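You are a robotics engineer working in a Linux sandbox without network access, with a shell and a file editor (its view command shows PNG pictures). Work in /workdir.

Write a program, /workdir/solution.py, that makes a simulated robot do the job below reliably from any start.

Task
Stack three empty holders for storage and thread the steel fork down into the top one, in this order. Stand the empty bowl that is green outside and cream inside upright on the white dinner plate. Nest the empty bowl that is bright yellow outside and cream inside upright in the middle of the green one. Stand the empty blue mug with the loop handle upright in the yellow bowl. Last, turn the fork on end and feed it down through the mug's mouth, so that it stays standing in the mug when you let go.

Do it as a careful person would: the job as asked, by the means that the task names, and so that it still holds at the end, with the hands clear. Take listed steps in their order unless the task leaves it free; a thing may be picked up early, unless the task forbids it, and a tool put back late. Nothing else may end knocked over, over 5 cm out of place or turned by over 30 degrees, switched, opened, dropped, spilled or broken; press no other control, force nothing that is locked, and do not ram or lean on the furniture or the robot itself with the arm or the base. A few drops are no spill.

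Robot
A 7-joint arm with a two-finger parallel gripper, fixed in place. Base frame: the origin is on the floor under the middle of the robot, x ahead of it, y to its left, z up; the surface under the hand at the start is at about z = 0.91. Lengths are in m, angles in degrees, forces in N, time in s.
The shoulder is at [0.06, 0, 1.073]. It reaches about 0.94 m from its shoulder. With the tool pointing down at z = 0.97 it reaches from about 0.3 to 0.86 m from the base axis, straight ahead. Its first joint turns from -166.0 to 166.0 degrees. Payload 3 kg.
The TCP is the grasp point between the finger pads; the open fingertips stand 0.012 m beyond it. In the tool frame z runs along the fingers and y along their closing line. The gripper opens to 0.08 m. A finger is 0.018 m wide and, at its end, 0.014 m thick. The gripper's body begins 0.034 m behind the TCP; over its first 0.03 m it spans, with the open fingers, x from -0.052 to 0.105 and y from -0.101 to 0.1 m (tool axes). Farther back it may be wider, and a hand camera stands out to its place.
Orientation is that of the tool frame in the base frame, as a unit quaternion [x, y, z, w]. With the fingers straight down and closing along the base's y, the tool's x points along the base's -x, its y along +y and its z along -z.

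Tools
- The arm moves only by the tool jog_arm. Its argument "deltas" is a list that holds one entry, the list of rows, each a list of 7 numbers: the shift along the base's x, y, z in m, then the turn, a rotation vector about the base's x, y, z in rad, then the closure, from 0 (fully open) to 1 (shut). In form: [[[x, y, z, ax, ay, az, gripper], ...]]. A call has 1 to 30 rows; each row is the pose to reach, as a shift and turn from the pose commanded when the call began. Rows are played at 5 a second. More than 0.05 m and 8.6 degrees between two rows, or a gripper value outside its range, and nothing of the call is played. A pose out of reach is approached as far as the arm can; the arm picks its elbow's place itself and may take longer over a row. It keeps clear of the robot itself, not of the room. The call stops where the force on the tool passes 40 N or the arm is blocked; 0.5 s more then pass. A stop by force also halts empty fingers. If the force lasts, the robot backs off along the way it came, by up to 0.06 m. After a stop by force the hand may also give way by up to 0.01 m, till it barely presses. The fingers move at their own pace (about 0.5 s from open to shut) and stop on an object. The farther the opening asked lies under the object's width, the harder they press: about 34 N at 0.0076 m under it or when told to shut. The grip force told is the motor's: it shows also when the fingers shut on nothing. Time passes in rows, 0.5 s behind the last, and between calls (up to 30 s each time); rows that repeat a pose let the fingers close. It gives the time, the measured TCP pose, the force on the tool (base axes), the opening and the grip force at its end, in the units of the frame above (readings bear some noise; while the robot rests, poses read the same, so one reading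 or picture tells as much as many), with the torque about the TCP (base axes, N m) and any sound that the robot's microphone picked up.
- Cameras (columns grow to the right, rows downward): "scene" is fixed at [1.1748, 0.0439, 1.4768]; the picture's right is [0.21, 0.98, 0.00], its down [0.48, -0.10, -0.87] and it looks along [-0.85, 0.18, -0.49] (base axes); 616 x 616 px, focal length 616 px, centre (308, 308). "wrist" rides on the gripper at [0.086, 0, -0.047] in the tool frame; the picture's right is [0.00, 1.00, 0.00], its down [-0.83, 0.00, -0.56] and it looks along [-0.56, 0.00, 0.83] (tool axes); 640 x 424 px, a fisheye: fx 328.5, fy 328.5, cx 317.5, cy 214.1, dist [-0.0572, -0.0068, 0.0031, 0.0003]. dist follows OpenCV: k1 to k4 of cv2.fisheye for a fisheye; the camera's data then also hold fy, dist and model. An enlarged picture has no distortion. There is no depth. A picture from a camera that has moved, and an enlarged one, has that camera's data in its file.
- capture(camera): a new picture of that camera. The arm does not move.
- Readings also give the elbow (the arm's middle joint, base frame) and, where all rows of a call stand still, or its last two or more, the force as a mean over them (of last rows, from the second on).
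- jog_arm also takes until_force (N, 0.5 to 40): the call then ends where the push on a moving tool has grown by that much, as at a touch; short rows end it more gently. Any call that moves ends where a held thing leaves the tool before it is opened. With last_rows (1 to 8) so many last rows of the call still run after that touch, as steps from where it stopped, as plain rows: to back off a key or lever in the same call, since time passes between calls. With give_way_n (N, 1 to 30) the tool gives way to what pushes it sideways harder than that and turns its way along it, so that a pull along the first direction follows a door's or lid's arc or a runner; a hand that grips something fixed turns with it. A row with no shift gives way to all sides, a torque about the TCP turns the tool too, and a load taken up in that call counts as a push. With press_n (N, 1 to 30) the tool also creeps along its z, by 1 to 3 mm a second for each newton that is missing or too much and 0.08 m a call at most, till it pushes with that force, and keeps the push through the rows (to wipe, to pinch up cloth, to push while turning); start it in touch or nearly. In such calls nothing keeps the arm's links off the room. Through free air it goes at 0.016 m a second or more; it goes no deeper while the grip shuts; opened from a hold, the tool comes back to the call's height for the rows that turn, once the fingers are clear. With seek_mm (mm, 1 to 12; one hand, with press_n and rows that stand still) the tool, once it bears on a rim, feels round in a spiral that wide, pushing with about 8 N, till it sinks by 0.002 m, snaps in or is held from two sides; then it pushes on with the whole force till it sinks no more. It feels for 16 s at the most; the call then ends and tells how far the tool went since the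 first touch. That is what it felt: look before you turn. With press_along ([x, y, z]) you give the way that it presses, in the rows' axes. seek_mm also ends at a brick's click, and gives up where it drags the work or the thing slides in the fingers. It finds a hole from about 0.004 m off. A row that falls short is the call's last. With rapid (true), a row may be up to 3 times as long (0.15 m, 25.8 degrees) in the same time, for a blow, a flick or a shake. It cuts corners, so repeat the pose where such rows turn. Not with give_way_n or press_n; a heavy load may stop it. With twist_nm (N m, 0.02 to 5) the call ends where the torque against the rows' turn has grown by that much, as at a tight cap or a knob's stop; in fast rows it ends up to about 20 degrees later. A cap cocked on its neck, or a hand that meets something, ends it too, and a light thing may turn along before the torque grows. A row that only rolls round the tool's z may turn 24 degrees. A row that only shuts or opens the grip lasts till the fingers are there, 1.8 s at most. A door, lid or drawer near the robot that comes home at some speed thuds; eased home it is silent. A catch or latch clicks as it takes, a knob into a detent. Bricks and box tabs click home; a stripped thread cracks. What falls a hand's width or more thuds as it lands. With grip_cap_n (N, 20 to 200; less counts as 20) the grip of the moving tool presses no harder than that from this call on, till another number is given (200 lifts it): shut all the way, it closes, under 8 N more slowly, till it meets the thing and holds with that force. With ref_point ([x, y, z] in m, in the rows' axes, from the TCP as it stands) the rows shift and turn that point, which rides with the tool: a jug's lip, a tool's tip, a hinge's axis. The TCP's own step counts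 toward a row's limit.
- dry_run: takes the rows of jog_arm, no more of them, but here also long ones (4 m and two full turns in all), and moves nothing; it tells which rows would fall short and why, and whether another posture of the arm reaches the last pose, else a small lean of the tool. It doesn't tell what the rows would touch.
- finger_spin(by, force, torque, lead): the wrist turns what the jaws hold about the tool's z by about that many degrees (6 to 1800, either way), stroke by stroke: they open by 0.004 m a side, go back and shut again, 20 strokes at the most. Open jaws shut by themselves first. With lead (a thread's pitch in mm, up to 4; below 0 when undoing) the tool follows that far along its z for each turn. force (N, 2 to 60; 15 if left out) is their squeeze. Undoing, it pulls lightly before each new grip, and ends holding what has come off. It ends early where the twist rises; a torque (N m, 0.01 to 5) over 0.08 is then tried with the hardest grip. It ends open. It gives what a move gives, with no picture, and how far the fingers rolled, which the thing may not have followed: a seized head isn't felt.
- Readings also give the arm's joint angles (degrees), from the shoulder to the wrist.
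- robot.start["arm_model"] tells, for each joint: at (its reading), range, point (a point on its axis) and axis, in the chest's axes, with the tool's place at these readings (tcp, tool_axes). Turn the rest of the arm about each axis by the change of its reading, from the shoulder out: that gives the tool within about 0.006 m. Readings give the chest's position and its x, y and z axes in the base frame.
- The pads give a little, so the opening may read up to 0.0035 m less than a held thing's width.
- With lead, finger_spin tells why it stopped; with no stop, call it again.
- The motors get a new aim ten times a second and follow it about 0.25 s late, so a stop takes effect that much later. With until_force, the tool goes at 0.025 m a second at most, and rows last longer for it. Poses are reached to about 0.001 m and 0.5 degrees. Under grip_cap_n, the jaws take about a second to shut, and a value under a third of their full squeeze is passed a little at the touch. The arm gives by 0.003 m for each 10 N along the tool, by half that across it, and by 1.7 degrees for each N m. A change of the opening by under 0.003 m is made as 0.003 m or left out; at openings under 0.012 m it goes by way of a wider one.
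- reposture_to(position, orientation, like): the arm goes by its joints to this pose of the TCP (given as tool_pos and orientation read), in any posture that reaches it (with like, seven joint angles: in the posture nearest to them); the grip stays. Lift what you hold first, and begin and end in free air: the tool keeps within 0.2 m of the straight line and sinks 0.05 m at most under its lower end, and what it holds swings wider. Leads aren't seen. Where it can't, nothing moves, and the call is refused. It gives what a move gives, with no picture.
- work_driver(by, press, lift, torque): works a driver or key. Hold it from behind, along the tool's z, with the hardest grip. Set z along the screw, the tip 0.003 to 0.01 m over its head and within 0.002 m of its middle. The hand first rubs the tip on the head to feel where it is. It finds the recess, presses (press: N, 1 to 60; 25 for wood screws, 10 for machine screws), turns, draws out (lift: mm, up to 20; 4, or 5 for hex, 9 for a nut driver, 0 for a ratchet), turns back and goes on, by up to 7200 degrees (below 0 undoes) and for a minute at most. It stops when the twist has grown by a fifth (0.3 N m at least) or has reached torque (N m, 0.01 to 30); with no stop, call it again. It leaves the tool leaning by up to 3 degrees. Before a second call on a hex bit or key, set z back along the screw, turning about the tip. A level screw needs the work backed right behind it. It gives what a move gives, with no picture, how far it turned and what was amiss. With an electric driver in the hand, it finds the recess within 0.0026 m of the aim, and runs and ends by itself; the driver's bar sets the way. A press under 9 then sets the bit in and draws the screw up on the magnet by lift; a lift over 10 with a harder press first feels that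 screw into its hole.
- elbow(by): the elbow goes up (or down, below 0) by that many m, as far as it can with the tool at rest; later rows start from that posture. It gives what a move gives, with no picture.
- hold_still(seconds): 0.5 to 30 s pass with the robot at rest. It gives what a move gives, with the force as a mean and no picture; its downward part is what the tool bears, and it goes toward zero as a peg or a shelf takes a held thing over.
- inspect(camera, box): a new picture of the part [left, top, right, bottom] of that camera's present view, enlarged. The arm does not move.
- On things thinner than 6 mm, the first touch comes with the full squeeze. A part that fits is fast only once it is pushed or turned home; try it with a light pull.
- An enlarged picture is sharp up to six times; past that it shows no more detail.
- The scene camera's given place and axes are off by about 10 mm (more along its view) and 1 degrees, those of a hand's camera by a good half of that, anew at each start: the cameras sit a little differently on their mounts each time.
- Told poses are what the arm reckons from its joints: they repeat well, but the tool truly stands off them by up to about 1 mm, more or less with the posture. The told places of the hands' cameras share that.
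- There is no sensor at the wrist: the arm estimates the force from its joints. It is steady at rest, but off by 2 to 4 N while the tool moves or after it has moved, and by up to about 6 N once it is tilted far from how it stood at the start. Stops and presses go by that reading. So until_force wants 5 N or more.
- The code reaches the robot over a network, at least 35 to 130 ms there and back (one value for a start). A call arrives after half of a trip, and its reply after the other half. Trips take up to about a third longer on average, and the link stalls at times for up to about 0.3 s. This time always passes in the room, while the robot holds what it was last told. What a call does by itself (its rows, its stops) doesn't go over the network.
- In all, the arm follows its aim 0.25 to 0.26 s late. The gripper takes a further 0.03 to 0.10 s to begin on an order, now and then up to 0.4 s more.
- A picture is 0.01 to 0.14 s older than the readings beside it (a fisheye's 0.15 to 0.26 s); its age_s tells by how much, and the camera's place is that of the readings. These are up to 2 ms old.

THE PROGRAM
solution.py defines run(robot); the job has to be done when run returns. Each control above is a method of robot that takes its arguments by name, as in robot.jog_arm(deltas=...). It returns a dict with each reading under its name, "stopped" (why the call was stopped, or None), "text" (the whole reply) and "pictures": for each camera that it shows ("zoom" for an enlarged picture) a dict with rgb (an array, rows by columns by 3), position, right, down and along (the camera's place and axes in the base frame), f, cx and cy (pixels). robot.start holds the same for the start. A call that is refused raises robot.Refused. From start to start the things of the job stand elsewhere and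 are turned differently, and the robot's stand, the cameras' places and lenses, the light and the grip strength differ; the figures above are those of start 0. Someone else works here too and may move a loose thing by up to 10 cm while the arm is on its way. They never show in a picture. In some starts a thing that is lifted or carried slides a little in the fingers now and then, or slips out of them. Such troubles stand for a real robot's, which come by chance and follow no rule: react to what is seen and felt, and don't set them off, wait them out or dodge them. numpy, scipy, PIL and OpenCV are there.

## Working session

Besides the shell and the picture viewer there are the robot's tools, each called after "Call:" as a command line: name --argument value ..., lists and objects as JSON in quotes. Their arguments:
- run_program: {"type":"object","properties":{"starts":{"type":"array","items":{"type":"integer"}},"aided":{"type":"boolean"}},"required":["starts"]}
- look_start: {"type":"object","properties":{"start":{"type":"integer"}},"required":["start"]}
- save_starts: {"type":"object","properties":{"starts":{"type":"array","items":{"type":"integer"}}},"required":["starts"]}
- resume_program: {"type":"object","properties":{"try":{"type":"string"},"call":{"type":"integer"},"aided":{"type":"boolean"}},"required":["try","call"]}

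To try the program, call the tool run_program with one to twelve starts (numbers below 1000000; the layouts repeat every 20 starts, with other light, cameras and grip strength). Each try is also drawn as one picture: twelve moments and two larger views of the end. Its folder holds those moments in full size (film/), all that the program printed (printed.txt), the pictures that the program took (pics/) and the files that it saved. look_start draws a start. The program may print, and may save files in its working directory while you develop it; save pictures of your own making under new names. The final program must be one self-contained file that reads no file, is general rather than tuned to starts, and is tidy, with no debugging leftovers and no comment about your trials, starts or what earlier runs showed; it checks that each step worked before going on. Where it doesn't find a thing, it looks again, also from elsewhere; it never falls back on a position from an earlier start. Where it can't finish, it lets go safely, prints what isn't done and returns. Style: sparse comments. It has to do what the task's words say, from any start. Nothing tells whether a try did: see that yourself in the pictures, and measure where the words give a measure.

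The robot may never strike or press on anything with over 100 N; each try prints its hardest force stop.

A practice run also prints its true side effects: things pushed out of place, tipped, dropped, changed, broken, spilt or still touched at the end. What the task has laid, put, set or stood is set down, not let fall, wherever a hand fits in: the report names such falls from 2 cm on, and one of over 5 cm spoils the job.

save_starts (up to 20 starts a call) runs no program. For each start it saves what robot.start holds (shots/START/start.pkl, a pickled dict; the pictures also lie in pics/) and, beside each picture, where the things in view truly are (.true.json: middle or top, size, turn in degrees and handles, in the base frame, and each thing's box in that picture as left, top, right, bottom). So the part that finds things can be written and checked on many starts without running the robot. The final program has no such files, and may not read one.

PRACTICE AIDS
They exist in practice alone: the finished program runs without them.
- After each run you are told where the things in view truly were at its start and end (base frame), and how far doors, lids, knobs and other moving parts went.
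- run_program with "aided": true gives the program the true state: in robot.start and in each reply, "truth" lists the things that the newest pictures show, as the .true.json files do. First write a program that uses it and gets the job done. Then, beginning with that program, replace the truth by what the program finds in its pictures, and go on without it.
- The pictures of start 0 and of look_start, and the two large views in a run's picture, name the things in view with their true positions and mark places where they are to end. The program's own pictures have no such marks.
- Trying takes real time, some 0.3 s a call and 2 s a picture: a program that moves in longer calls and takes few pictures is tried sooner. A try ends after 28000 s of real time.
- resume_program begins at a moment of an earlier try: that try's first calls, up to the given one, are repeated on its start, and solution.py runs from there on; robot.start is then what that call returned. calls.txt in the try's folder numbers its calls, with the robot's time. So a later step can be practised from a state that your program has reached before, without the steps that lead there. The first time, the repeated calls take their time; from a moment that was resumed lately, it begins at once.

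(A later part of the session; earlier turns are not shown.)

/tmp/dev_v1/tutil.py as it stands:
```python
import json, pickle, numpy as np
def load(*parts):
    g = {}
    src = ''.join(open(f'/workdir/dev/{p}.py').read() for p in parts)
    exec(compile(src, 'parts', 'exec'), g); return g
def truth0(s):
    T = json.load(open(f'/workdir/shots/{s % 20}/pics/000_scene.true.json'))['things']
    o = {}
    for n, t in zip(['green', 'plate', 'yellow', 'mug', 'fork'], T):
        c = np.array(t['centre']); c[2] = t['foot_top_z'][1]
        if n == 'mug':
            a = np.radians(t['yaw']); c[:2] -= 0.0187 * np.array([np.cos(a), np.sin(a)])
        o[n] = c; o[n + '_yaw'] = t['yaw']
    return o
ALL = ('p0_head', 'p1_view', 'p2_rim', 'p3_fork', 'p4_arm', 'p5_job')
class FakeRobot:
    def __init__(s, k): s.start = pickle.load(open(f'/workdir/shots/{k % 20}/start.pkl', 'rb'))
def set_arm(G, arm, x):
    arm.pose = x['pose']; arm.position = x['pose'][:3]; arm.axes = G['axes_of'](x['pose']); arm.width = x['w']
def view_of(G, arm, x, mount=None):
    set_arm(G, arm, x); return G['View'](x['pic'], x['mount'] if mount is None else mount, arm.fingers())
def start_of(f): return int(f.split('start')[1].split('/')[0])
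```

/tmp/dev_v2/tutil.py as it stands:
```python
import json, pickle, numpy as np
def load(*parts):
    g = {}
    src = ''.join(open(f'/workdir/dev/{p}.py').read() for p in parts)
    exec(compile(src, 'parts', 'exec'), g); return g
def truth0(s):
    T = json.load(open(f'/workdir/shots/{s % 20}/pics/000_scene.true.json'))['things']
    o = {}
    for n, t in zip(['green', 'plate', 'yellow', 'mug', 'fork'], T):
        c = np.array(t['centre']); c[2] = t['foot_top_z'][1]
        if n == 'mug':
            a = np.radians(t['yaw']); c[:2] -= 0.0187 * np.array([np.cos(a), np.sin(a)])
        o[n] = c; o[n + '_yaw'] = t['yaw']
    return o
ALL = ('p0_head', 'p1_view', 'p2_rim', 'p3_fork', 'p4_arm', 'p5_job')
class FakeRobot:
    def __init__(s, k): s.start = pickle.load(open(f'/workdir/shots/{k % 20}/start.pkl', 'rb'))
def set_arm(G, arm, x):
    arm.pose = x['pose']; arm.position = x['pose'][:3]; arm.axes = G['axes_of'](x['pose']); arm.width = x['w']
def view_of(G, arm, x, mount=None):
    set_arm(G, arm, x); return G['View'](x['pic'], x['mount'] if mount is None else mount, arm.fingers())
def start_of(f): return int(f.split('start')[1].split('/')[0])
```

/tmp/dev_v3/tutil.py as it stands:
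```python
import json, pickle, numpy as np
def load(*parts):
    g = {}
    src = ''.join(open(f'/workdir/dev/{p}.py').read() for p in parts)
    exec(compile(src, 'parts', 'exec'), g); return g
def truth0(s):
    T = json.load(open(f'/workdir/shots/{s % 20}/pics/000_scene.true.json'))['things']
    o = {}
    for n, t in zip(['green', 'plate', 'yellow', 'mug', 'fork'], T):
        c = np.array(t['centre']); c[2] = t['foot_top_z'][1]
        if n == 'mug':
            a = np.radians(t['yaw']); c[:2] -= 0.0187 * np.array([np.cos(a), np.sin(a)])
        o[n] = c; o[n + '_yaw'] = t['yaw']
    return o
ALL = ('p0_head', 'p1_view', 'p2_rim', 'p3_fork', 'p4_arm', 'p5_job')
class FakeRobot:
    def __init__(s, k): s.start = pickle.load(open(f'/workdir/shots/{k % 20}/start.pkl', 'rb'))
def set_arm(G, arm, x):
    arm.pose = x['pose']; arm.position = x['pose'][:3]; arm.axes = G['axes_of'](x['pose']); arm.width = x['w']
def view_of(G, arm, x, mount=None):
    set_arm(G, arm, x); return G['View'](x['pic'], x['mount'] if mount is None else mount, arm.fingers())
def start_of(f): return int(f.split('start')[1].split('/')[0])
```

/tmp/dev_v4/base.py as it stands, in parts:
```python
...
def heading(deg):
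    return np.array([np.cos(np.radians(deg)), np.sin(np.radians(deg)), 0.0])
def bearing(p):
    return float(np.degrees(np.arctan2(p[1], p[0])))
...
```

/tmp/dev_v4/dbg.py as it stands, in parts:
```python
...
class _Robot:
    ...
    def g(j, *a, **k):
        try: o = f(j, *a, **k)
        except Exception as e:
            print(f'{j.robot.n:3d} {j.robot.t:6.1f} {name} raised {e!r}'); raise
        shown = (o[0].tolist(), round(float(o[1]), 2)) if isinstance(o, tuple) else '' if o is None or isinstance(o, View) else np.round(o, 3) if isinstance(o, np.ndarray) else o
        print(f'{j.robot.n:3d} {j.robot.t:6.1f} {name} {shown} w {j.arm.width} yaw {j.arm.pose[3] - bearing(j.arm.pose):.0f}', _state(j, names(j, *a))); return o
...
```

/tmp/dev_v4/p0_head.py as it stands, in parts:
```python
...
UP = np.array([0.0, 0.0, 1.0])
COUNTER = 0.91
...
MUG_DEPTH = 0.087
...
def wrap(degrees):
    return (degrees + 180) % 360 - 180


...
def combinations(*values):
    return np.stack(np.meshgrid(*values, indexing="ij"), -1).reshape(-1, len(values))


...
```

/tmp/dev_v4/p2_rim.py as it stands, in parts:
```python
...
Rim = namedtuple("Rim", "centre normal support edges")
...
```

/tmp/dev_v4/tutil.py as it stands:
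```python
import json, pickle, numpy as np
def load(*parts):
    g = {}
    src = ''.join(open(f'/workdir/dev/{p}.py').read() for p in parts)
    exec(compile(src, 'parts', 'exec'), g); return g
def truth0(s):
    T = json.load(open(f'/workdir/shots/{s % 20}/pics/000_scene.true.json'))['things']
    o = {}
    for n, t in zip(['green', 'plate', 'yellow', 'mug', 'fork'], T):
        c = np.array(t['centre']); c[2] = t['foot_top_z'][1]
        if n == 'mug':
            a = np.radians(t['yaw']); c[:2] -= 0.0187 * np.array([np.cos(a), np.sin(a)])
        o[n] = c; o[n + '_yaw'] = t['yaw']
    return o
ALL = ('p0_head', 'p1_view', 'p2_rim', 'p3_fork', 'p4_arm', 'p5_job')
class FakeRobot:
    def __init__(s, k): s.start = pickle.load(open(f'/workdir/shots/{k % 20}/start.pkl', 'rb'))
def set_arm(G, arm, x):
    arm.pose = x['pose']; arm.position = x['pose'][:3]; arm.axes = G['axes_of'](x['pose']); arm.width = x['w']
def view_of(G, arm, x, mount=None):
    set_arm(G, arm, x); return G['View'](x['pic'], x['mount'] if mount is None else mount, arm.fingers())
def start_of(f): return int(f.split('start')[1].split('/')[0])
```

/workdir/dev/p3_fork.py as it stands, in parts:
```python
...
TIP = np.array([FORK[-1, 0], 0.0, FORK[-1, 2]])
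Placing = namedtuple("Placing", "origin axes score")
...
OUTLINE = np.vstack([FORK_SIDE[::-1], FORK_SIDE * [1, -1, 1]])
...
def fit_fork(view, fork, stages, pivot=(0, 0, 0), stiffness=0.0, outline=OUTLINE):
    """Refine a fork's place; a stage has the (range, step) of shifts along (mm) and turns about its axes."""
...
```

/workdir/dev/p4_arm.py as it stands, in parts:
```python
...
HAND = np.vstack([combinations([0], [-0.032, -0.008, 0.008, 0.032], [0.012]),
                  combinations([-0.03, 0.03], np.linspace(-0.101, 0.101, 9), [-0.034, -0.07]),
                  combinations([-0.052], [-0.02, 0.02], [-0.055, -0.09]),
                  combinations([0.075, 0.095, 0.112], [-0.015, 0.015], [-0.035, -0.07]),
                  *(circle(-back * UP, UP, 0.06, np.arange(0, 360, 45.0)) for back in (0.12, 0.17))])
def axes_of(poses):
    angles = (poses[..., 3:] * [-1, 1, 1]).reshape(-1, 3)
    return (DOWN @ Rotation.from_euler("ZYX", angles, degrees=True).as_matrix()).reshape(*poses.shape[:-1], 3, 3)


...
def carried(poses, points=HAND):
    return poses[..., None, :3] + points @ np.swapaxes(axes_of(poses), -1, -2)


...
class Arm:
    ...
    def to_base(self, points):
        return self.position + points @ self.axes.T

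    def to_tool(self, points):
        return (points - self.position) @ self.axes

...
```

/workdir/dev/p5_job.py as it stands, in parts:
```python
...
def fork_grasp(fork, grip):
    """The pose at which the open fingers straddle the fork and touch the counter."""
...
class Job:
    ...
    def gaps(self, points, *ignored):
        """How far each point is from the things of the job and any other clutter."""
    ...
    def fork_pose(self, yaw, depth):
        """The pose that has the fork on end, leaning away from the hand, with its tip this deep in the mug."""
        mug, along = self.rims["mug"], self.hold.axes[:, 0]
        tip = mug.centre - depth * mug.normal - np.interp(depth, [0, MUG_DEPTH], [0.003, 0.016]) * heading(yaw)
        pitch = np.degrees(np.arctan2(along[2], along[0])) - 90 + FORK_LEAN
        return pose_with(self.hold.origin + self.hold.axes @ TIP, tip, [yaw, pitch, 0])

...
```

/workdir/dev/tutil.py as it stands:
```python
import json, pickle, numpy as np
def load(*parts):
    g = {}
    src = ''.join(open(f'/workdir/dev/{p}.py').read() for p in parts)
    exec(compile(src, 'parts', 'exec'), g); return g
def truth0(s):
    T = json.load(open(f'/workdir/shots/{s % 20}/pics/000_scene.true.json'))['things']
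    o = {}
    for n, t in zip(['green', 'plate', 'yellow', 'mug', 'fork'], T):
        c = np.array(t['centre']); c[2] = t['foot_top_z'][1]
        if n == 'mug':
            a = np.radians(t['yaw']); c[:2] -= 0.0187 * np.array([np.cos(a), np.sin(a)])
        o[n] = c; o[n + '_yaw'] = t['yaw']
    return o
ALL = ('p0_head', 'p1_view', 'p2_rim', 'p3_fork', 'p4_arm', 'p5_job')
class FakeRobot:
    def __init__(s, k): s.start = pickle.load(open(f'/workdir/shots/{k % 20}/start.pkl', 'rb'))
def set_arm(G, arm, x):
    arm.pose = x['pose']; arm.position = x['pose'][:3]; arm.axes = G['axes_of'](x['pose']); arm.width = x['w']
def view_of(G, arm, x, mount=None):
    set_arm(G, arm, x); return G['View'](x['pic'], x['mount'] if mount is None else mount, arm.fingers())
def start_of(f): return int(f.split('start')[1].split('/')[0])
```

View /tmp/a.png

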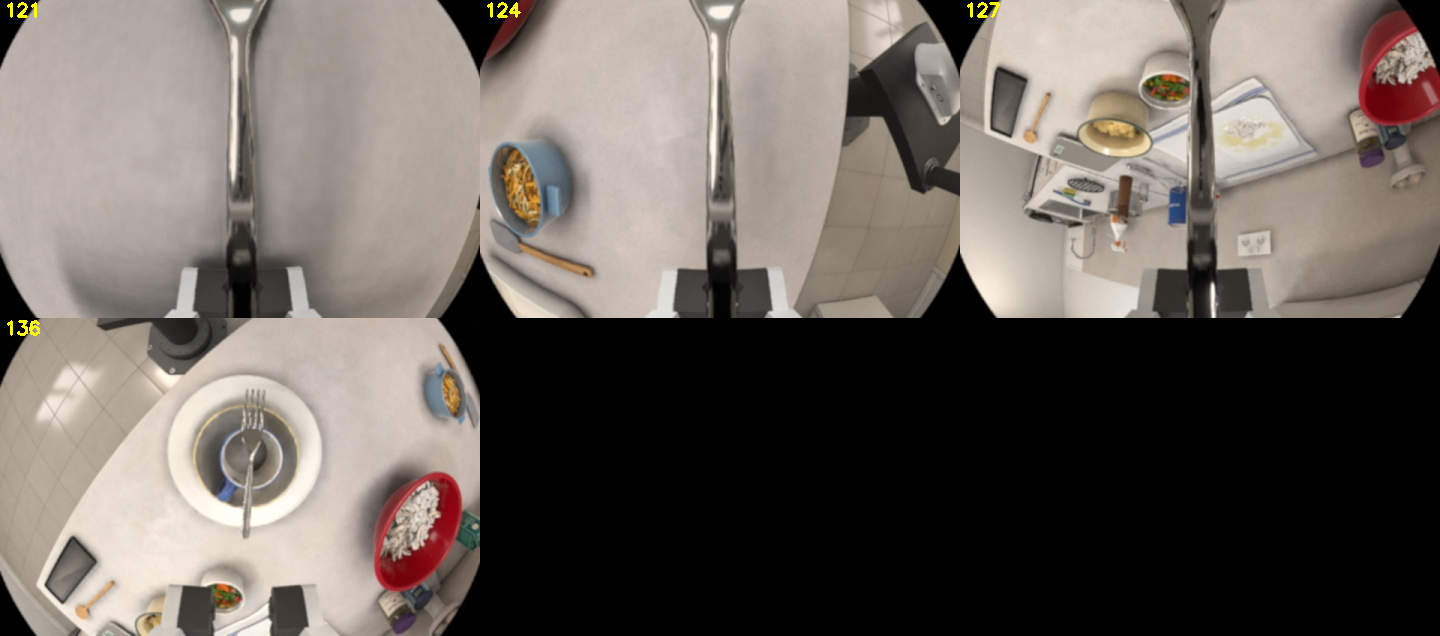

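```bash
cd /workdir/dev && cat > t36.py <<'E'
import glob, sys
from tutil import *
G = load(*ALL); globals().update({k: v for k, v in G.items() if not k.startswith('__')})
def true_fork(x):
    t = x['truth']['fork']; ax = axes_of(x['pose'])
    best = None
    for sgn in (1, -1):
        for yaw in (t['yaw'], t['yaw'] + 180):
            A = Rotation.from_euler('ZY', [yaw, sgn * t['tilt']], degrees=True).as_matrix()
            p = OUTLINE @ A.T; o = np.array(t['centre']) - (p.min(0) + p.max(0)) / 2
            o = np.array(t['centre']) - A @ [0, 0, 0.011]
            h = (o - x['pose'][:3]) @ ax; a = ax.T @ A
            c = abs(a[1, 0]) + 10 * abs((h @ a)[2] + 0.005) + (a[0, 0] < -0.3) + ((h @ a)[0] < 0)
            if best is None or c < best[0]: best = c, h, a
    return best[1:]
def cases():
    for f in sorted(glob.glob('/workdir/runs/0[23]*/log.pkl')):
        if int(f.split('/')[3][:3]) < 22: continue
        L = pickle.load(open(f, 'rb')); seq = []
        for x in L:
            if 'check_fork' in x['by'] and 'fork' in x['truth']: seq.append(x)
            elif seq: yield f.split('/')[3], seq; seq = []
        if seq: yield f.split('/')[3], seq
if __name__ == '__main__':
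    n = 0
    for name, seq in cases():
        out = []
        for x in seq:
            h, a = true_fork(x); out.append((np.degrees(np.arctan2(a[2, 0], a[0, 0])), *((h @ a)[[0, 2]] * 1000), x['w'] * 1000))
        out = np.array(out); n += 1
        if np.abs(out - out[0]).max(0)[:3].max() > 2.9: print(name, [x['n'] for x in seq], out.round().astype(int).tolist())
    print(n)
E
python t36.py
```

```text
022_start2 [109, 111, 113] [[25, 62, -15, 10], [25, 63, -15, 10], [29, 64, -16, 10]]
022_start4 [90, 92, 94] [[25, 66, -16, 10], [62, 74, -15, 10], [65, 74, -16, 10]]
023_start14 [135, 137, 140] [[25, 63, -16, 10], [25, 64, -17, 10], [29, 65, -17, 10]]
023_start18 [98, 100, 103] [[25, 65, -15, 10], [69, 74, -14, 10], [69, 75, -14, 10]]
023_start28 [109, 111, 113] [[25, 68, -16, 10], [74, 80, -13, 10], [74, 79, -12, 10]]
024_start15 [98, 100, 104] [[25, 64, -16, 10], [25, 64, -16, 10], [30, 65, -16, 10]]
024_start21 [129, 131, 134] [[25, 64, -16, 10], [29, 65, -16, 10], [29, 65, -16, 10]]
024_start24 [103, 105, 107] [[25, 62, -16, 10], [72, 72, -13, 10], [75, 72, -13, 10]]
024_start30 [89, 91, 93] [[30, 59, -16, 9], [31, 59, -15, 9], [35, 58, -17, 9]]
024_start32 [81, 83, 87] [[25, 64, -16, 10], [25, 63, -16, 10], [36, 65, -17, 10]]
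025_start21 [83, 85, 88] [[25, 66, -16, 10], [25, 66, -16, 10], [40, 70, 4, 10]]
025_start26 [111, 113, 115] [[30, 59, -16, 9], [30, 58, -17, 9], [34, 58, -16, 9]]
025_start33 [81, 83] [[30, 58, -16, 10], [70, 67, -14, 10]]
025_start33 [125, 127, 130] [[25, 62, -16, 10], [74, 73, -14, 10], [78, 73, -13, 10]]
025_start35 [97, 99, 103] [[25, 66, -16, 10], [25, 66, -16, 10], [30, 66, -17, 10]]
025_start36 [89, 91, 93] [[25, 63, -16, 10], [72, 74, -14, 10], [72, 73, -15, 10]]
025_start39 [100, 102, 105] [[25, 66, -16, 10], [68, 76, -15, 10], [68, 76, -15, 10]]
025_start40 [104, 106, 109] [[30, 57, -16, 9], [30, 57, -16, 9], [34, 57, -17, 9]]
025_start41 [81, 83, 86] [[25, 66, -16, 10], [25, 66, -17, 10], [36, 68, -18, 10]]
027_start4 [81, 83, 85] [[25, 66, -16, 10], [25, 66, -16, 10], [51, 72, -16, 10]]
028_start24 [82, 84, 86] [[25, 63, -15, 10], [73, 74, -14, 10], [73, 75, -13, 10]]
028_start3 [97, 99, 101] [[25, 60, -16, 10], [39, 64, -17, 10], [46, 65, -17, 10]]
028_start37 [81, 83, 85] [[25, 62, -16, 10], [25, 62, -17, 10], [29, 63, -16, 10]]
028_start42 [134, 136, 138] [[25, 63, -16, 10], [25, 63, -16, 10], [34, 63, -15, 10]]
031_start43 [90, 92, 94] [[25, 62, -15, 10], [71, 72, -13, 10], [70, 73, -15, 10]]
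031_start47 [98, 100, 102] [[25, 64, -16, 10], [76, 75, -13, 10], [76, 75, -13, 10]]
031_start49 [121, 123, 125] [[25, 66, -15, 10], [25, 66, -16, 10], [28, 65, -15, 10]]
031_start50 [82, 84, 86] [[30, 59, -16, 10], [72, 68, -14, 10], [73, 68, -14, 10]]
032_start55 [124, 126, 129] [[30, 66, -3, 10], [30, 66, -3, 10], [25, 63, 9, 10]]
032_start56 [91, 93, 95] [[25, 63, -16, 10], [25, 64, -17, 10], [29, 65, -17, 10]]
032_start58 [83, 85, 88] [[25, 66, -17, 10], [75, 77, -12, 10], [75, 77, -14, 10]]
032_start61 [83, 85, 88] [[25, 66, -15, 10], [61, 74, -14, 10], [70, 73, -13, 10]]
032_start63 [82, 84, 86] [[25, 63, -16, 10], [29, 65, -16, 10], [35, 65, -16, 10]]
033_start66 [98, 100, 102] [[25, 63, -16, 10], [25, 63, -16, 10], [30, 63, -17, 10]]
033_start68 [132, 134, 136] [[28, 66, -7, 10], [28, 67, -6, 10], [29, 65, -14, 10]]
033_start69 [96, 98, 100] [[25, 64, -16, 10], [25, 64, -17, 10], [29, 64, -16, 10]]
034_start74 [168, 171, 174] [[25, 59, -17, 10], [25, 59, -17, 10], [29, 61, -16, 10]]
034_start75 [156, 159, 162] [[25, 66, -16, 10], [30, 67, -17, 10], [31, 67, -16, 10]]
034_start79 [176, 179, 181] [[25, 62, -17, 10], [25, 62, -17, 10], [29, 63, -17, 10]]
92
```

```bash
cd /workdir/dev && cat > t37.py <<'E'
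from t36 import *
C = [(n, s) for n, s in cases() if 'start55' not in n]
pickle.dump(C, open('/tmp/forkcases.pkl', 'wb'))
A, B = [], []
for name, seq in C:
    h0, a0 = true_fork(seq[0])
    for x in seq[1:]:
        h, a = true_fork(x); R = a @ a0.T
        ang = np.degrees(np.arctan2(a[2, 0], a[0, 0]) - np.arctan2(a0[2, 0], a0[0, 0]))
        if ang > 20:
            p = np.linalg.lstsq((np.eye(3) - R)[::2, ::2], (h - R @ h0)[::2], rcond=None)[0]
            print(name, round(ang), (p * 1000).round(1), 'h0', (h0 * 1000).round(), 'est hold', None if x['hold'] is None else (np.array(seq[1]['hold'][0]) * 1000).round())
E
python t37.py | awk 'NR%2==0'
```

```text
022_start4 40 [-8.6  8.6] h0 [53.  1. 42.] est hold [52.  1. 43.]
023_start18 44 [-8.3 10.4] h0 [52.  0. 41.] est hold [52.  1. 41.]
023_start28 49 [-7.3 12.5] h0 [55. -1. 43.] est hold [51.  0. 44.]
024_start24 50 [-7.4  9.7] h0 [50. -1. 40.] est hold [47. -0. 41.]
025_start33 49 [-8.5  9.8] h0 [49.  0. 40.] est hold [49.  1. 40.]
025_start36 47 [-8.1 11.4] h0 [50. -1. 41.] est hold [50.  1. 41.]
025_start39 43 [-9.1 10.4] h0 [53. -0. 43.] est hold [52. -0. 41.]
027_start4 26 [-8.9 11.3] h0 [53.  0. 42.] est hold [51.  1. 43.]
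028_start24 48 [-8.4 11.4] h0 [51. -2. 41.] est hold [51. -1. 39.]
031_start43 46 [-7.5 10.7] h0 [50. -0. 40.] est hold [49.  1. 40.]
031_start47 51 [-8.2 10.9] h0 [51. -1. 41.] est hold [51.  0. 40.]
031_start50 42 [-8.6  9.7] h0 [43.  0. 43.] est hold [40.  0. 43.]
032_start58 50 [-7.  12.8] h0 [53.  0. 43.] est hold [51. -0. 42.]
032_start61 36 [-7.9 11.7] h0 [53.  1. 41.] est hold [52.  0. 43.]
```

```bash
cd /workdir/dev && cat > t38.py <<'E'
from t36 import *
from multiprocessing import Pool
C = pickle.load(open('/tmp/forkcases.pkl', 'rb'))
arm = Arm(FakeRobot(0))
PIV = np.array([-0.008, 0, 0.0105])
def ang(a): return np.degrees(np.arctan2(a[2, 0], a[0, 0]))
V = {
 'old': (None, [dict(x=(24, 2), y=(1, 1), pitch=(44, 2)), dict(x=(2, 0.5), y=(1, 0.5), pitch=(2, 0.5), yaw=(1, 0.5))], 0.003),
 'p1': (PIV, [dict(y=(1, 0.5), pitch=(60, 1), yaw=(1, 0.5))], 0.003),
 'p0': (PIV, [dict(y=(1, 0.5), pitch=(60, 1), yaw=(1, 0.5))], 0.0),
 'p2': (PIV, [dict(y=(1, 0.5), pitch=(60, 1), yaw=(1, 0.5))], 0.0015),
}
def one(c):
    name, seq = c; res = {}
    views = [view_of(G, arm, x) for x in seq]
    for key, (piv, stages, stiff) in V.items():
        hold = Placing(*seq[0]['hold'], 0); out = []
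        for i, (x, v) in enumerate(zip(seq, views)):
            set_arm(G, arm, x)
            fork = Placing(arm.to_base(hold.origin), arm.axes @ hold.axes, 0)
            pivot = (arm.position - fork.origin) @ fork.axes * [1, 0, 0] + 0.005 * UP if piv is None else (piv - hold.origin) @ hold.axes
            f = fit_fork(v, fork, stages if i else [dict(x=(8, 0.5), y=(2, 0.5), z=(2, 1), yaw=(2, 0.5))], pivot, stiffness=stiff if i else 0.003)
            if f.score > 0.5: hold = Placing(arm.to_tool(f.origin), arm.axes.T @ f.axes, f.score)
            h, a = true_fork(x)
            out.append((ang(hold.axes) - ang(a), f.score, *((hold.origin + hold.axes @ TIP - h - a @ TIP) @ a * 1000)))
        res[key] = out
    return name, res
if __name__ == '__main__':
    R = Pool(8).map(one, C)
    for key in V:
        e = np.array([r[key][-1] for _, r in R if len(r[key]) > 2])
        print(key, len(e), 'pitch mean/sd/min/max', e[:, 0].mean().round(1), e[:, 0].std().round(1), e[:, 0].min().round(), e[:, 0].max().round(), 'score min', e[:, 1].min().round(2), 'tip sd', e[:, 2:].std(0).round(1), 'max', np.abs(e[:, 2:]).max(0).round())
        print('   ', [(n, np.array(r[key])[:, 0].round().tolist()) for n, r in R if abs(r[key][-1][0]) > 5])
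E
nproc; time python t38.py
```

```text
2
old 77 pitch mean/sd/min/max 0.6 3.4 -5.0 15.0 score min 0.6 tip sd [2.7 1.1 9.5] max [ 8.  3. 44.]
    [('025_start21', [-0.0, -1.0, 8.0]), ('025_start41', [0.0, -0.0, 7.0]), ('031_start48', [-0.0, 4.0, 9.0]), ('033_start69', [0.0, 10.0, 9.0]), ('034_start75', [0.0, 3.0, 6.0]), ('034_start76', [0.0, 1.0, 5.0]), ('034_start78', [0.0, 13.0, 15.0])]
p1 77 pitch mean/sd/min/max -0.2 2.7 -8.0 7.0 score min 0.55 tip sd [1.8 1.1 7.7] max [ 7.  3. 28.]
    [('024_start34', [0.0, -0.0, 6.0]), ('025_start21', [-0.0, 0.0, 6.0]), ('028_start3', [0.0, 2.0, 5.0]), ('031_start46', [0.0, -2.0, -5.0]), ('032_start64', [-0.0, 5.0, 7.0]), ('033_start68', [-3.0, -6.0, -8.0])]
p0 77 pitch mean/sd/min/max 0.0 2.9 -7.0 7.0 score min 0.56 tip sd [1.9 1.2 7.8] max [ 7.  4. 21.]
    [('023_start14', [0.0, 5.0, 7.0]), ('024_start34', [0.0, 4.0, 6.0]), ('025_start21', [-0.0, 0.0, 6.0]), ('028_start3', [0.0, 2.0, 5.0]), ('031_start46', [0.0, -2.0, -6.0]), ('032_start62', [0.0, 6.0, -6.0]), ('033_start68', [-3.0, -6.0, 5.0]), ('034_start73', [-0.0, -2.0, -7.0])]
p2 77 pitch mean/sd/min/max -0.3 2.8 -8.0 6.0 score min 0.56 tip sd [1.9 1.2 8. ] max [ 7.  4. 28.]
    [('024_start34', [0.0, 4.0, 6.0]), ('025_start21', [-0.0, 0.0, 6.0]), ('028_start3', [0.0, 2.0, 5.0]), ('031_start46', [0.0, -2.0, -5.0]), ('032_start62', [0.0, 6.0, -6.0]), ('033_start68', [-3.0, -6.0, -8.0]), ('034_start73', [-0.0, -2.0, -6.0])]
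real	1m12.209s
user	2m7.620s
sys	0m12.181s
```

```bash
cd /workdir/dev && cat > t39.py <<'E'
import glob, sys
from tutil import *
G = load(*ALL); globals().update({k: v for k, v in G.items() if not k.startswith('__')})
rows = []
for f in sorted(glob.glob(f'/workdir/runs/{sys.argv[1]}*/log.pkl')):
    L = pickle.load(open(f, 'rb')); T = L[-1]['truth']
    if 'mug' not in T or T['mug']['centre'][2] < 0.99: continue
    m, y = T['mug'], T['yellow']; h = heading(m['yaw'])
    holds = [x for x in L if x['held'] == 'mug' and 'check_hold' in x['by']]
    if not holds: continue
    x = holds[-1]; m1 = x['truth']['mug']; tcp = x['pose'][:3]
    side = wrap(bearing(tcp - (np.array(m1['centre']) - 0.0187 * heading(m1['yaw']))) - m1['yaw'])
    d = lambda m: ((np.array(m['centre']) - 0.0187 * heading(m['yaw']) - y['centre']) @ np.array([h, np.cross(UP, h)]).T * 1000).round().astype(int)
    print(f.split('/')[3], 'tilt held', m1['tilt'], 'end', m['tilt'], 'off held', d(m1), 'end', d(m), 'z', m1['centre'][2], m['centre'][2], 'grip side', round(side), 'y', y['tilt'], 'g', T['green']['tilt'], 'fork', T['fork']['tilt'])
E
python t39.py 03 | sort -k6 -n | awk '{print}' | tee /tmp/o.txt | tail -14; awk '{print $6}' /tmp/o.txt | uniq -c | tr '\n' ';'; head -8 /tmp/o.txt
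```

```text
032_start56 tilt held 1 end 2 off held [-6  0] end [-6  0] z 1.001 1.001 grip side 116 y 0 g 0 fork 60
032_start64 tilt held 1 end 2 off held [-7  1] end [-6 -1] z 1.002 1.001 grip side 165 y 0 g 0 fork 60
034_start79 tilt held 2 end 2 off held [-7  0] end [-7  0] z 1.001 1.001 grip side -147 y 0 g 0 fork 59
031_start50 tilt held 1 end 3 off held [-7 -1] end [-8  0] z 1.002 1.002 grip side -134 y 0 g 0 fork 60
031_start51 tilt held 3 end 3 off held [-8  0] end [-8 -1] z 1.002 1.002 grip side 174 y 0 g 0 fork 58
032_start63 tilt held 1 end 3 off held [-6 -2] end [-6  0] z 1.002 1.001 grip side -71 y 0 g 0 fork 61
033_start68 tilt held 3 end 3 off held [-7  0] end [-7  0] z 1.001 1.001 grip side 160 y 0 g 0 fork 58
034_start75 tilt held 3 end 3 off held [-7  2] end [-7  1] z 1.001 1.001 grip side 142 y 0 g 0 fork 58
033_start67 tilt held 1 end 4 off held [-7 -2] end [-8  1] z 1.002 1.002 grip side -116 y 0 g 0 fork 64
031_start49 tilt held 2 end 5 off held [-7 -1] end [-6  2] z 1.002 1.001 grip side -104 y 0 g 0 fork 58
034_start78 tilt held 4 end 5 off held [-8 -1] end [-6  0] z 1.002 1.0 grip side 137 y 0 g 0 fork 1
033_start66 tilt held 3 end 6 off held [-6  1] end [-6 -1] z 1.002 1.001 grip side 85 y 0 g 0 fork 63
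033_start69 tilt held 2 end 7 off held [-6  2] end [-7 -2] z 1.002 1.001 grip side 163 y 0 g 0 fork 65
034_start74 tilt held 5 end 9 off held [-7  3] end [-6  1] z 1.002 1.001 grip side 96 y 0 g 0 fork 65
      4 0;     14 1;      8 2;      5 3;      1 4;      2 5;      1 6;      1 7;      1 9;032_start57 tilt held 0 end 0 off held [-7  1] end [-7  0] z 1.001 1.001 grip side -84 y 0 g 0 fork 61
032_start60 tilt held 0 end 0 off held [-7  1] end [-7  0] z 1.002 1.002 grip side -85 y 0 g 0 fork 60
032_start62 tilt held 0 end 0 off held [-7  0] end [-7  0] z 1.002 1.002 grip side 142 y 0 g 0 fork 61
034_start72 tilt held 1 end 0 off held [-7  0] end [-6  1] z 1.002 1.002 grip side 77 y 0 g 0 fork 60
031_start44 tilt held 1 end 1 off held [-7  1] end [-7  1] z 1.002 1.002 grip side 163 y 0 g 0 fork 60
031_start45 tilt held 0 end 1 off held [-6 -1] end [-6  0] z 1.001 1.001 grip side 145 y 0 g 0 fork 60
031_start46 tilt held 2 end 1 off held [-7  0] end [-7  1] z 1.002 1.002 grip side 85 y 0 g 0 fork 61
031_start53 tilt held 1 end 1 off held [-7 -1] end [-6  0] z 1.001 1.001 grip side -121 y 0 g 0 fork 59
```

```bash
cd /workdir && for r in 034_start74 033_start69 033_start66 031_start49 034_start78 033_start67; do echo == $r; grep -A1 " mug sup" runs/$r/trace.txt | grep -v "^--\|survey\|route\|seek_fork\|plan_fork" | cut -c1-130 | uniq; done; sed -n 1,12p runs/034_start74/calls.txt | cut -c1-200; grep -n "^ *12[2-7] " runs/034_start74/calls.txt | cut -c1-400
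```

```text
== 034_start74
 15   51.5 check False w 0.0802 yaw 180  green sup 1.00 tilt 0/0 e [ 0. -2.  0.] |
112  237.8 check False w 0.0201 yaw -59  mug sup 1.00 tilt 0/0 e [ 2. -0.  1.] h 2 |
119  248.8 pick  w 0.0057 yaw -62  mug sup 1.00 tilt 0/1 e [ 0. -1. -0.] h -3 |
121  254.1 check_hold  w 0.0057 yaw -33  mug sup 0.00 tilt 3/2 e [ 1. -1.  0.] h -2 |
121  254.1 aim  w 0.0057 yaw -33  mug sup 0.00 tilt 3/2 e [ 1. -1.  0.] h -2 | yellow sup 1.00 tilt 0/0 e [1. 0. 0.] |
124  261.2 check_hold  w 0.0057 yaw -33  mug sup 0.00 tilt 0/5 e [ 2. -3.  1.] h -3 |
130  267.4 glance [0.45  0.44  1.048] w 0.0198 yaw -30 
130  267.4 check True w 0.0198 yaw -30  mug sup 1.00 tilt 10/9 e [ 0. -8.  1.] h -2 |
130  267.4 fork_stands False w 0.0198 yaw -30  mug sup 1.00 tilt 10/9 e [ 0. -8.  1.] h -2 | yellow sup 0.84 tilt 0/0 e [ 1. -1.  
142  294.4 fork_stands False w 0.0201 yaw 2  mug sup 1.00 tilt 10/9 e [ 0. -8.  1.] h -2 | yellow sup 0.84 tilt 0/0 e [ 1. -1.  0.
      ~ fork moved [-0.009 -0.022  0.   ] tilt 0
157  323.3 fork_stands False w 0.0201 yaw 59  mug sup 1.00 tilt 10/9 e [ 0. -8.  1.] h -2 | yellow sup 0.84 tilt 0/0 e [ 1. -1.  0
183  371.1 fork_stands True w 0.0194 yaw -31  mug sup 1.00 tilt 9/9 e [ 0. -8. -1.] h -2 | yellow sup 0.67 tilt 11/0 e [ 0. -2.  4
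== 033_start69
 15   49.8 check False w 0.08 yaw 180  green sup 1.00 tilt 0/0 e [ 1. -1.  0.] |
 53  119.9 check False w 0.0195 yaw 105  mug sup 1.00 tilt 0/0 e [-0.  0.  1.] h 0 |
 60  130.7 pick  w 0.0056 yaw 106  mug sup 0.99 tilt 0/1 e [ 1.  1. -0.] h -3 |
 62  136.8 check_hold  w 0.0054 yaw 138  mug sup 0.00 tilt 2/3 e [2. 2. 0.] h -2 |
 62  136.8 aim  w 0.0054 yaw 138  mug sup 0.00 tilt 2/3 e [2. 2. 0.] h -2 | yellow sup 1.00 tilt 0/0 e [ 1. -1.  0.] |
 65  144.1 check_hold  w 0.0054 yaw 138  mug sup 0.00 tilt 0/2 e [ 2.  0. -1.] h -2 |
 71  150.5 glance [0.55  0.37  1.048] w 0.0204 yaw 134 
 71  150.5 check True w 0.0204 yaw 134  mug sup 1.00 tilt 0/4 e [ 4. -0. -0.] h 3 |
 71  150.5 fork_stands False w 0.0204 yaw 134  mug sup 1.00 tilt 0/4 e [ 4. -0. -0.] h 3 | yellow sup 1.00 tilt 0/0 e [ 1. -1.  0.
 86  184.9 fork_stands False w 0.02 yaw 67  mug sup 1.00 tilt 0/4 e [ 4. -0. -0.] h 3 | yellow sup 1.00 tilt 0/0 e [ 1. -1.  0.] |
      ~ fork moved [ 0.016 -0.148  0.   ] tilt 0
109  228.3 fork_stands True w 0.0195 yaw 87  mug sup 0.99 tilt 12/7 e [5. 0. 5.] h 5 | yellow sup 0.91 tilt 5/0 e [ 0. -2. -4.] |
== 033_start66
 15   55.0 check False w 0.08 yaw 180  green sup 0.99 tilt 0/0 e [ 0. -1.  0.] |
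 53  124.1 check False w 0.0202 yaw 134  mug sup 1.00 tilt 0/0 e [-0. -0.  1.] h 0 |
 60  134.8 pick  w 0.0053 yaw 132  mug sup 0.99 tilt 0/1 e [ 0. -0. -0.] h 1 |
 62  141.2 check_hold  w 0.0052 yaw 162  mug sup 0.00 tilt 1/2 e [ 1. -0.  2.] h 1 |
 62  141.2 aim  w 0.0052 yaw 162  mug sup 0.00 tilt 1/2 e [ 1. -0.  2.] h 1 | yellow sup 0.98 tilt 0/0 e [-0.  0.  0.] |
 65  148.3 check_hold  w 0.0052 yaw 162  mug sup 0.00 tilt 3/3 e [ 1. -2.  1.] h 1 |
 71  154.6 glance [0.53  0.36  1.048] w 0.0202 yaw 165 
 71  154.6 check True w 0.0202 yaw 165  mug sup 1.00 tilt 8/7 e [ 3. -5.  3.] h -1 |
 71  154.6 fork_stands False w 0.0202 yaw 165  mug sup 1.00 tilt 8/7 e [ 3. -5.  3.] h -1 | yellow sup 0.89 tilt 0/0 e [ 0. -0.  0
 87  188.4 fork_stands False w 0.0196 yaw 176  mug sup 1.00 tilt 8/7 e [ 3. -5.  3.] h -1 | yellow sup 0.89 tilt 0/0 e [ 0. -0.  0
      ~ fork moved [ 0.088 -0.114  0.   ] tilt 0
112  237.1 fork_stands True w 0.0197 yaw 0  mug sup 0.99 tilt 7/6 e [ 1. -5.  1.] h -1 | yellow sup 0.64 tilt 11/0 e [ 0. -0.  2.]
== 031_start49
 15   56.3 check False w 0.08 yaw 180  green sup 0.99 tilt 0/0 e [ 0. -1.  0.] |
 63  149.6 check False w 0.0202 yaw 15  mug sup 0.97 tilt 4/0 e [ 0.  1. -0.] h 1 |
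 70  161.1 pick  w 0.006 yaw 19  mug sup 1.00 tilt 0/1 e [-0.  1. -1.] h 2 |
 72  167.5 check_hold  w 0.0057 yaw 47  mug sup 0.00 tilt 0/2 e [-1.  0.  0.] h 3 |
 72  167.5 aim  w 0.0057 yaw 47  mug sup 0.00 tilt 0/2 e [-1.  0.  0.] h 3 | yellow sup 1.00 tilt 0/0 e [-0.  0.  0.] |
 75  175.1 check_hold  w 0.0057 yaw 48  mug sup 0.00 tilt 0/2 e [-2.  1. -1.] h 2 |
 81  181.8 glance [0.58  0.41  1.048] w 0.0198 yaw 45 
 81  181.8 check True w 0.0198 yaw 45  mug sup 1.00 tilt 7/5 e [-4.  1.  1.] h 0 |
 81  181.8 fork_stands False w 0.0198 yaw 45  mug sup 1.00 tilt 7/5 e [-4.  1.  1.] h 0 | yellow sup 0.73 tilt 0/0 e [0. 1. 0.] |
 96  219.1 fork_stands False w 0.0196 yaw 67  mug sup 1.00 tilt 7/5 e [-4.  1.  1.] h 0 | yellow sup 0.73 tilt 0/0 e [0. 1. 0.] |
      ~ fork moved [ 0.011 -0.147  0.   ] tilt 0
111  245.4 fork_stands False w 0.02 yaw 63  mug sup 1.00 tilt 7/5 e [-4.  1.  1.] h 0 | yellow sup 0.73 tilt 0/0 e [0. 1. 0.] |
134  289.9 fork_stands True w 0.0198 yaw 87  mug sup 0.98 tilt 10/5 e [-5.  0.  6.] h 0 | yellow sup 0.73 tilt 0/0 e [0. 1. 0.] |
== 034_start78
 16   54.6 check False w 0.08 yaw 180  green sup 1.00 tilt 0/0 e [-1. -2.  0.] |
 93  198.4 check False w 0.0205 yaw -45  mug sup 0.93 tilt 0/0 e [ 0. -0.  1.] h 2 |
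100  209.6 pick  w 0.005 yaw -48  mug sup 0.89 tilt 0/1 e [ 1. -1. -0.] h -1 |
102  215.6 check_hold  w 0.0046 yaw -19  mug sup 0.00 tilt 2/5 e [ 5. -2.  4.] h 2 |
102  215.6 aim  w 0.0046 yaw -19  mug sup 0.00 tilt 2/5 e [ 5. -2.  4.] h 2 | yellow sup 0.95 tilt 0/0 e [-2. -1.  0.] |
105  222.5 check_hold  w 0.0044 yaw -19  mug sup 0.00 tilt 1/4 e [ 3. -0.  4.] h 3 |
111  228.9 glance [0.56  0.32  1.048] w 0.0204 yaw -15 
111  228.9 check True w 0.0204 yaw -15  mug sup 1.00 tilt 8/5 e [3. 0. 6.] h 7 |
111  228.9 fork_stands False w 0.0204 yaw -15  mug sup 1.00 tilt 8/5 e [3. 0. 6.] h 7 | yellow sup 0.73 tilt 0/0 e [-1. -1.  0.] |
136  282.6 fork_stands True w 0.0196 yaw -28  mug sup 0.88 tilt 7/5 e [-2.  2.  5.] h 3 | yellow sup 0.69 tilt 7/0 e [ 0. -1. -4.]
== 033_start67
 16   52.4 check False w 0.0799 yaw 180  green sup 1.00 tilt 0/0 e [-2. -3.  0.] |
 63  142.3 check False w 0.0198 yaw 15  mug sup 1.00 tilt 0/0 e [-0. -1.  1.] h 0 |
 70  153.5 pick  w 0.0043 yaw 11  mug sup 1.00 tilt 0/1 e [ 1. -2. -0.] h -2 |
 72  158.7 check_hold  w 0.0043 yaw 42  mug sup 0.00 tilt 1/2 e [ 1. -1.  1.] h -2 |
 72  158.7 aim  w 0.0043 yaw 42  mug sup 0.00 tilt 1/2 e [ 1. -1.  1.] h -2 | yellow sup 1.00 tilt 0/0 e [-1. -0.  0.] |
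 75  166.1 check_hold  w 0.0043 yaw 42  mug sup 0.00 tilt 1/1 e [ 1. -1.  1.] h -2 |
 81  172.5 glance [0.53  0.27  1.048] w 0.0205 yaw 44 
 81  172.5 check True w 0.0205 yaw 44  mug sup 1.00 tilt 0/1 e [ 1. -1. -2.] h -1 |
 81  172.5 fork_stands False w 0.0205 yaw 44  mug sup 1.00 tilt 0/1 e [ 1. -1. -2.] h -1 | yellow sup 0.66 tilt 0/0 e [-0.  0.  0.
105  225.4 fork_stands True w 0.0205 yaw 180  mug sup 0.98 tilt 6/4 e [ 2. -2.  5.] h -3 | yellow sup 0.90 tilt 0/0 e [-1. -1.  0.
1 3.4 s jog_arm
2 3.4 s capture
3 7.4 s jog_arm
4 7.5 s capture
5 12.0 s jog_arm
6 12.1 s capture
7 16.9 s jog_arm
8 21.4 s jog_arm
9 21.4 s capture
10 25.0 s jog_arm
11 25.1 s capture
12 28.8 s jog_arm
122:122 258.5 s jog_arm
123:123 261.2 s jog_arm
124:124 261.2 s capture
125:125 263.0 s jog_arm
126:126 264.3 s jog_arm
127:127 265.4 s jog_arm
```

```bash
cd /workdir/dev && cat > t40.py <<'E'
from t38 import *
ims = []
pick = ['024_start34', '032_start64', '028_start3', '031_start46', '034_start78', '033_start69']
for name, seq in C:
    if name not in pick or len(seq) < 3: continue
    row = []
    for x in seq:
        v = view_of(G, arm, x); h, a = true_fork(x)
        im = cv2.resize(np.ascontiguousarray(v.rgb[:130, 260:380]), None, fx=2, fy=2, interpolation=cv2.INTER_CUBIC)
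        cv2.putText(im, f'{name[-2:]} {ang(a):.0f}', (2, 250), 0, 0.6, (255, 255, 0), 2)
        row.append(im)
    ims.append(np.hstack(row))
cv2.imwrite('/tmp/a.png', np.vstack([np.hstack(ims[i:i + 2]) for i in range(0, 6, 2)])[..., ::-1])
for a0, along in ((25, -0.064), (25, -0.055), (25, -0.05), (25, -0.044), (30, -0.058), (30, -0.05), (30, -0.044)):
    fork = Placing(np.array([0.6, 0, COUNTER]), np.eye(3), 0); g = fork_grasp(fork, (1, a0, 0, along)); ax = axes_of(g)
    j = Job(FakeRobot(0)); j.hold = Placing((fork.origin - g[:3]) @ ax, ax.T, 0); j.rims['mug'] = Rim(np.array([0.6, 0, 1.048]), UP, 0, None)
    out = []
    for side in (0, 90, 180):
        j.handle = heading(side); p = j.fork_pose(0, MUG_DEPTH + 0.004); pts = carried(p, np.vstack([HAND, combinations(np.linspace(0.03, 0.105, 9), [0], [-0.034])])); out.append(round(j.gaps(pts).min() * 1000))
    print(a0, along, out, p.round(3), 'lowest', (pts[:, 2].min() - 1.048).round(3))
E
python t40.py
```

```text
25 -0.064 [15, 15, 15] [  0.645   0.      1.107   0.    -45.      0.   ] lowest 0.004
25 -0.055 [11, 11, 8] [  0.642   0.      1.098   0.    -45.      0.   ] lowest -0.004
25 -0.05 [9, 9, 3] [  0.64    0.      1.094   0.    -45.      0.   ] lowest -0.009
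25 -0.044 [8, 8, -2] [  0.638   0.      1.088   0.    -45.      0.   ] lowest -0.014
30 -0.058 [18, 18, 18] [  0.642   0.      1.101   0.    -40.      0.   ] lowest 0.008
30 -0.05 [16, 16, 13] [  0.64    0.      1.094   0.    -40.      0.   ] lowest 0.001
30 -0.044 [11, 11, 7] [  0.638   0.      1.088   0.    -40.      0.   ] lowest -0.005
```

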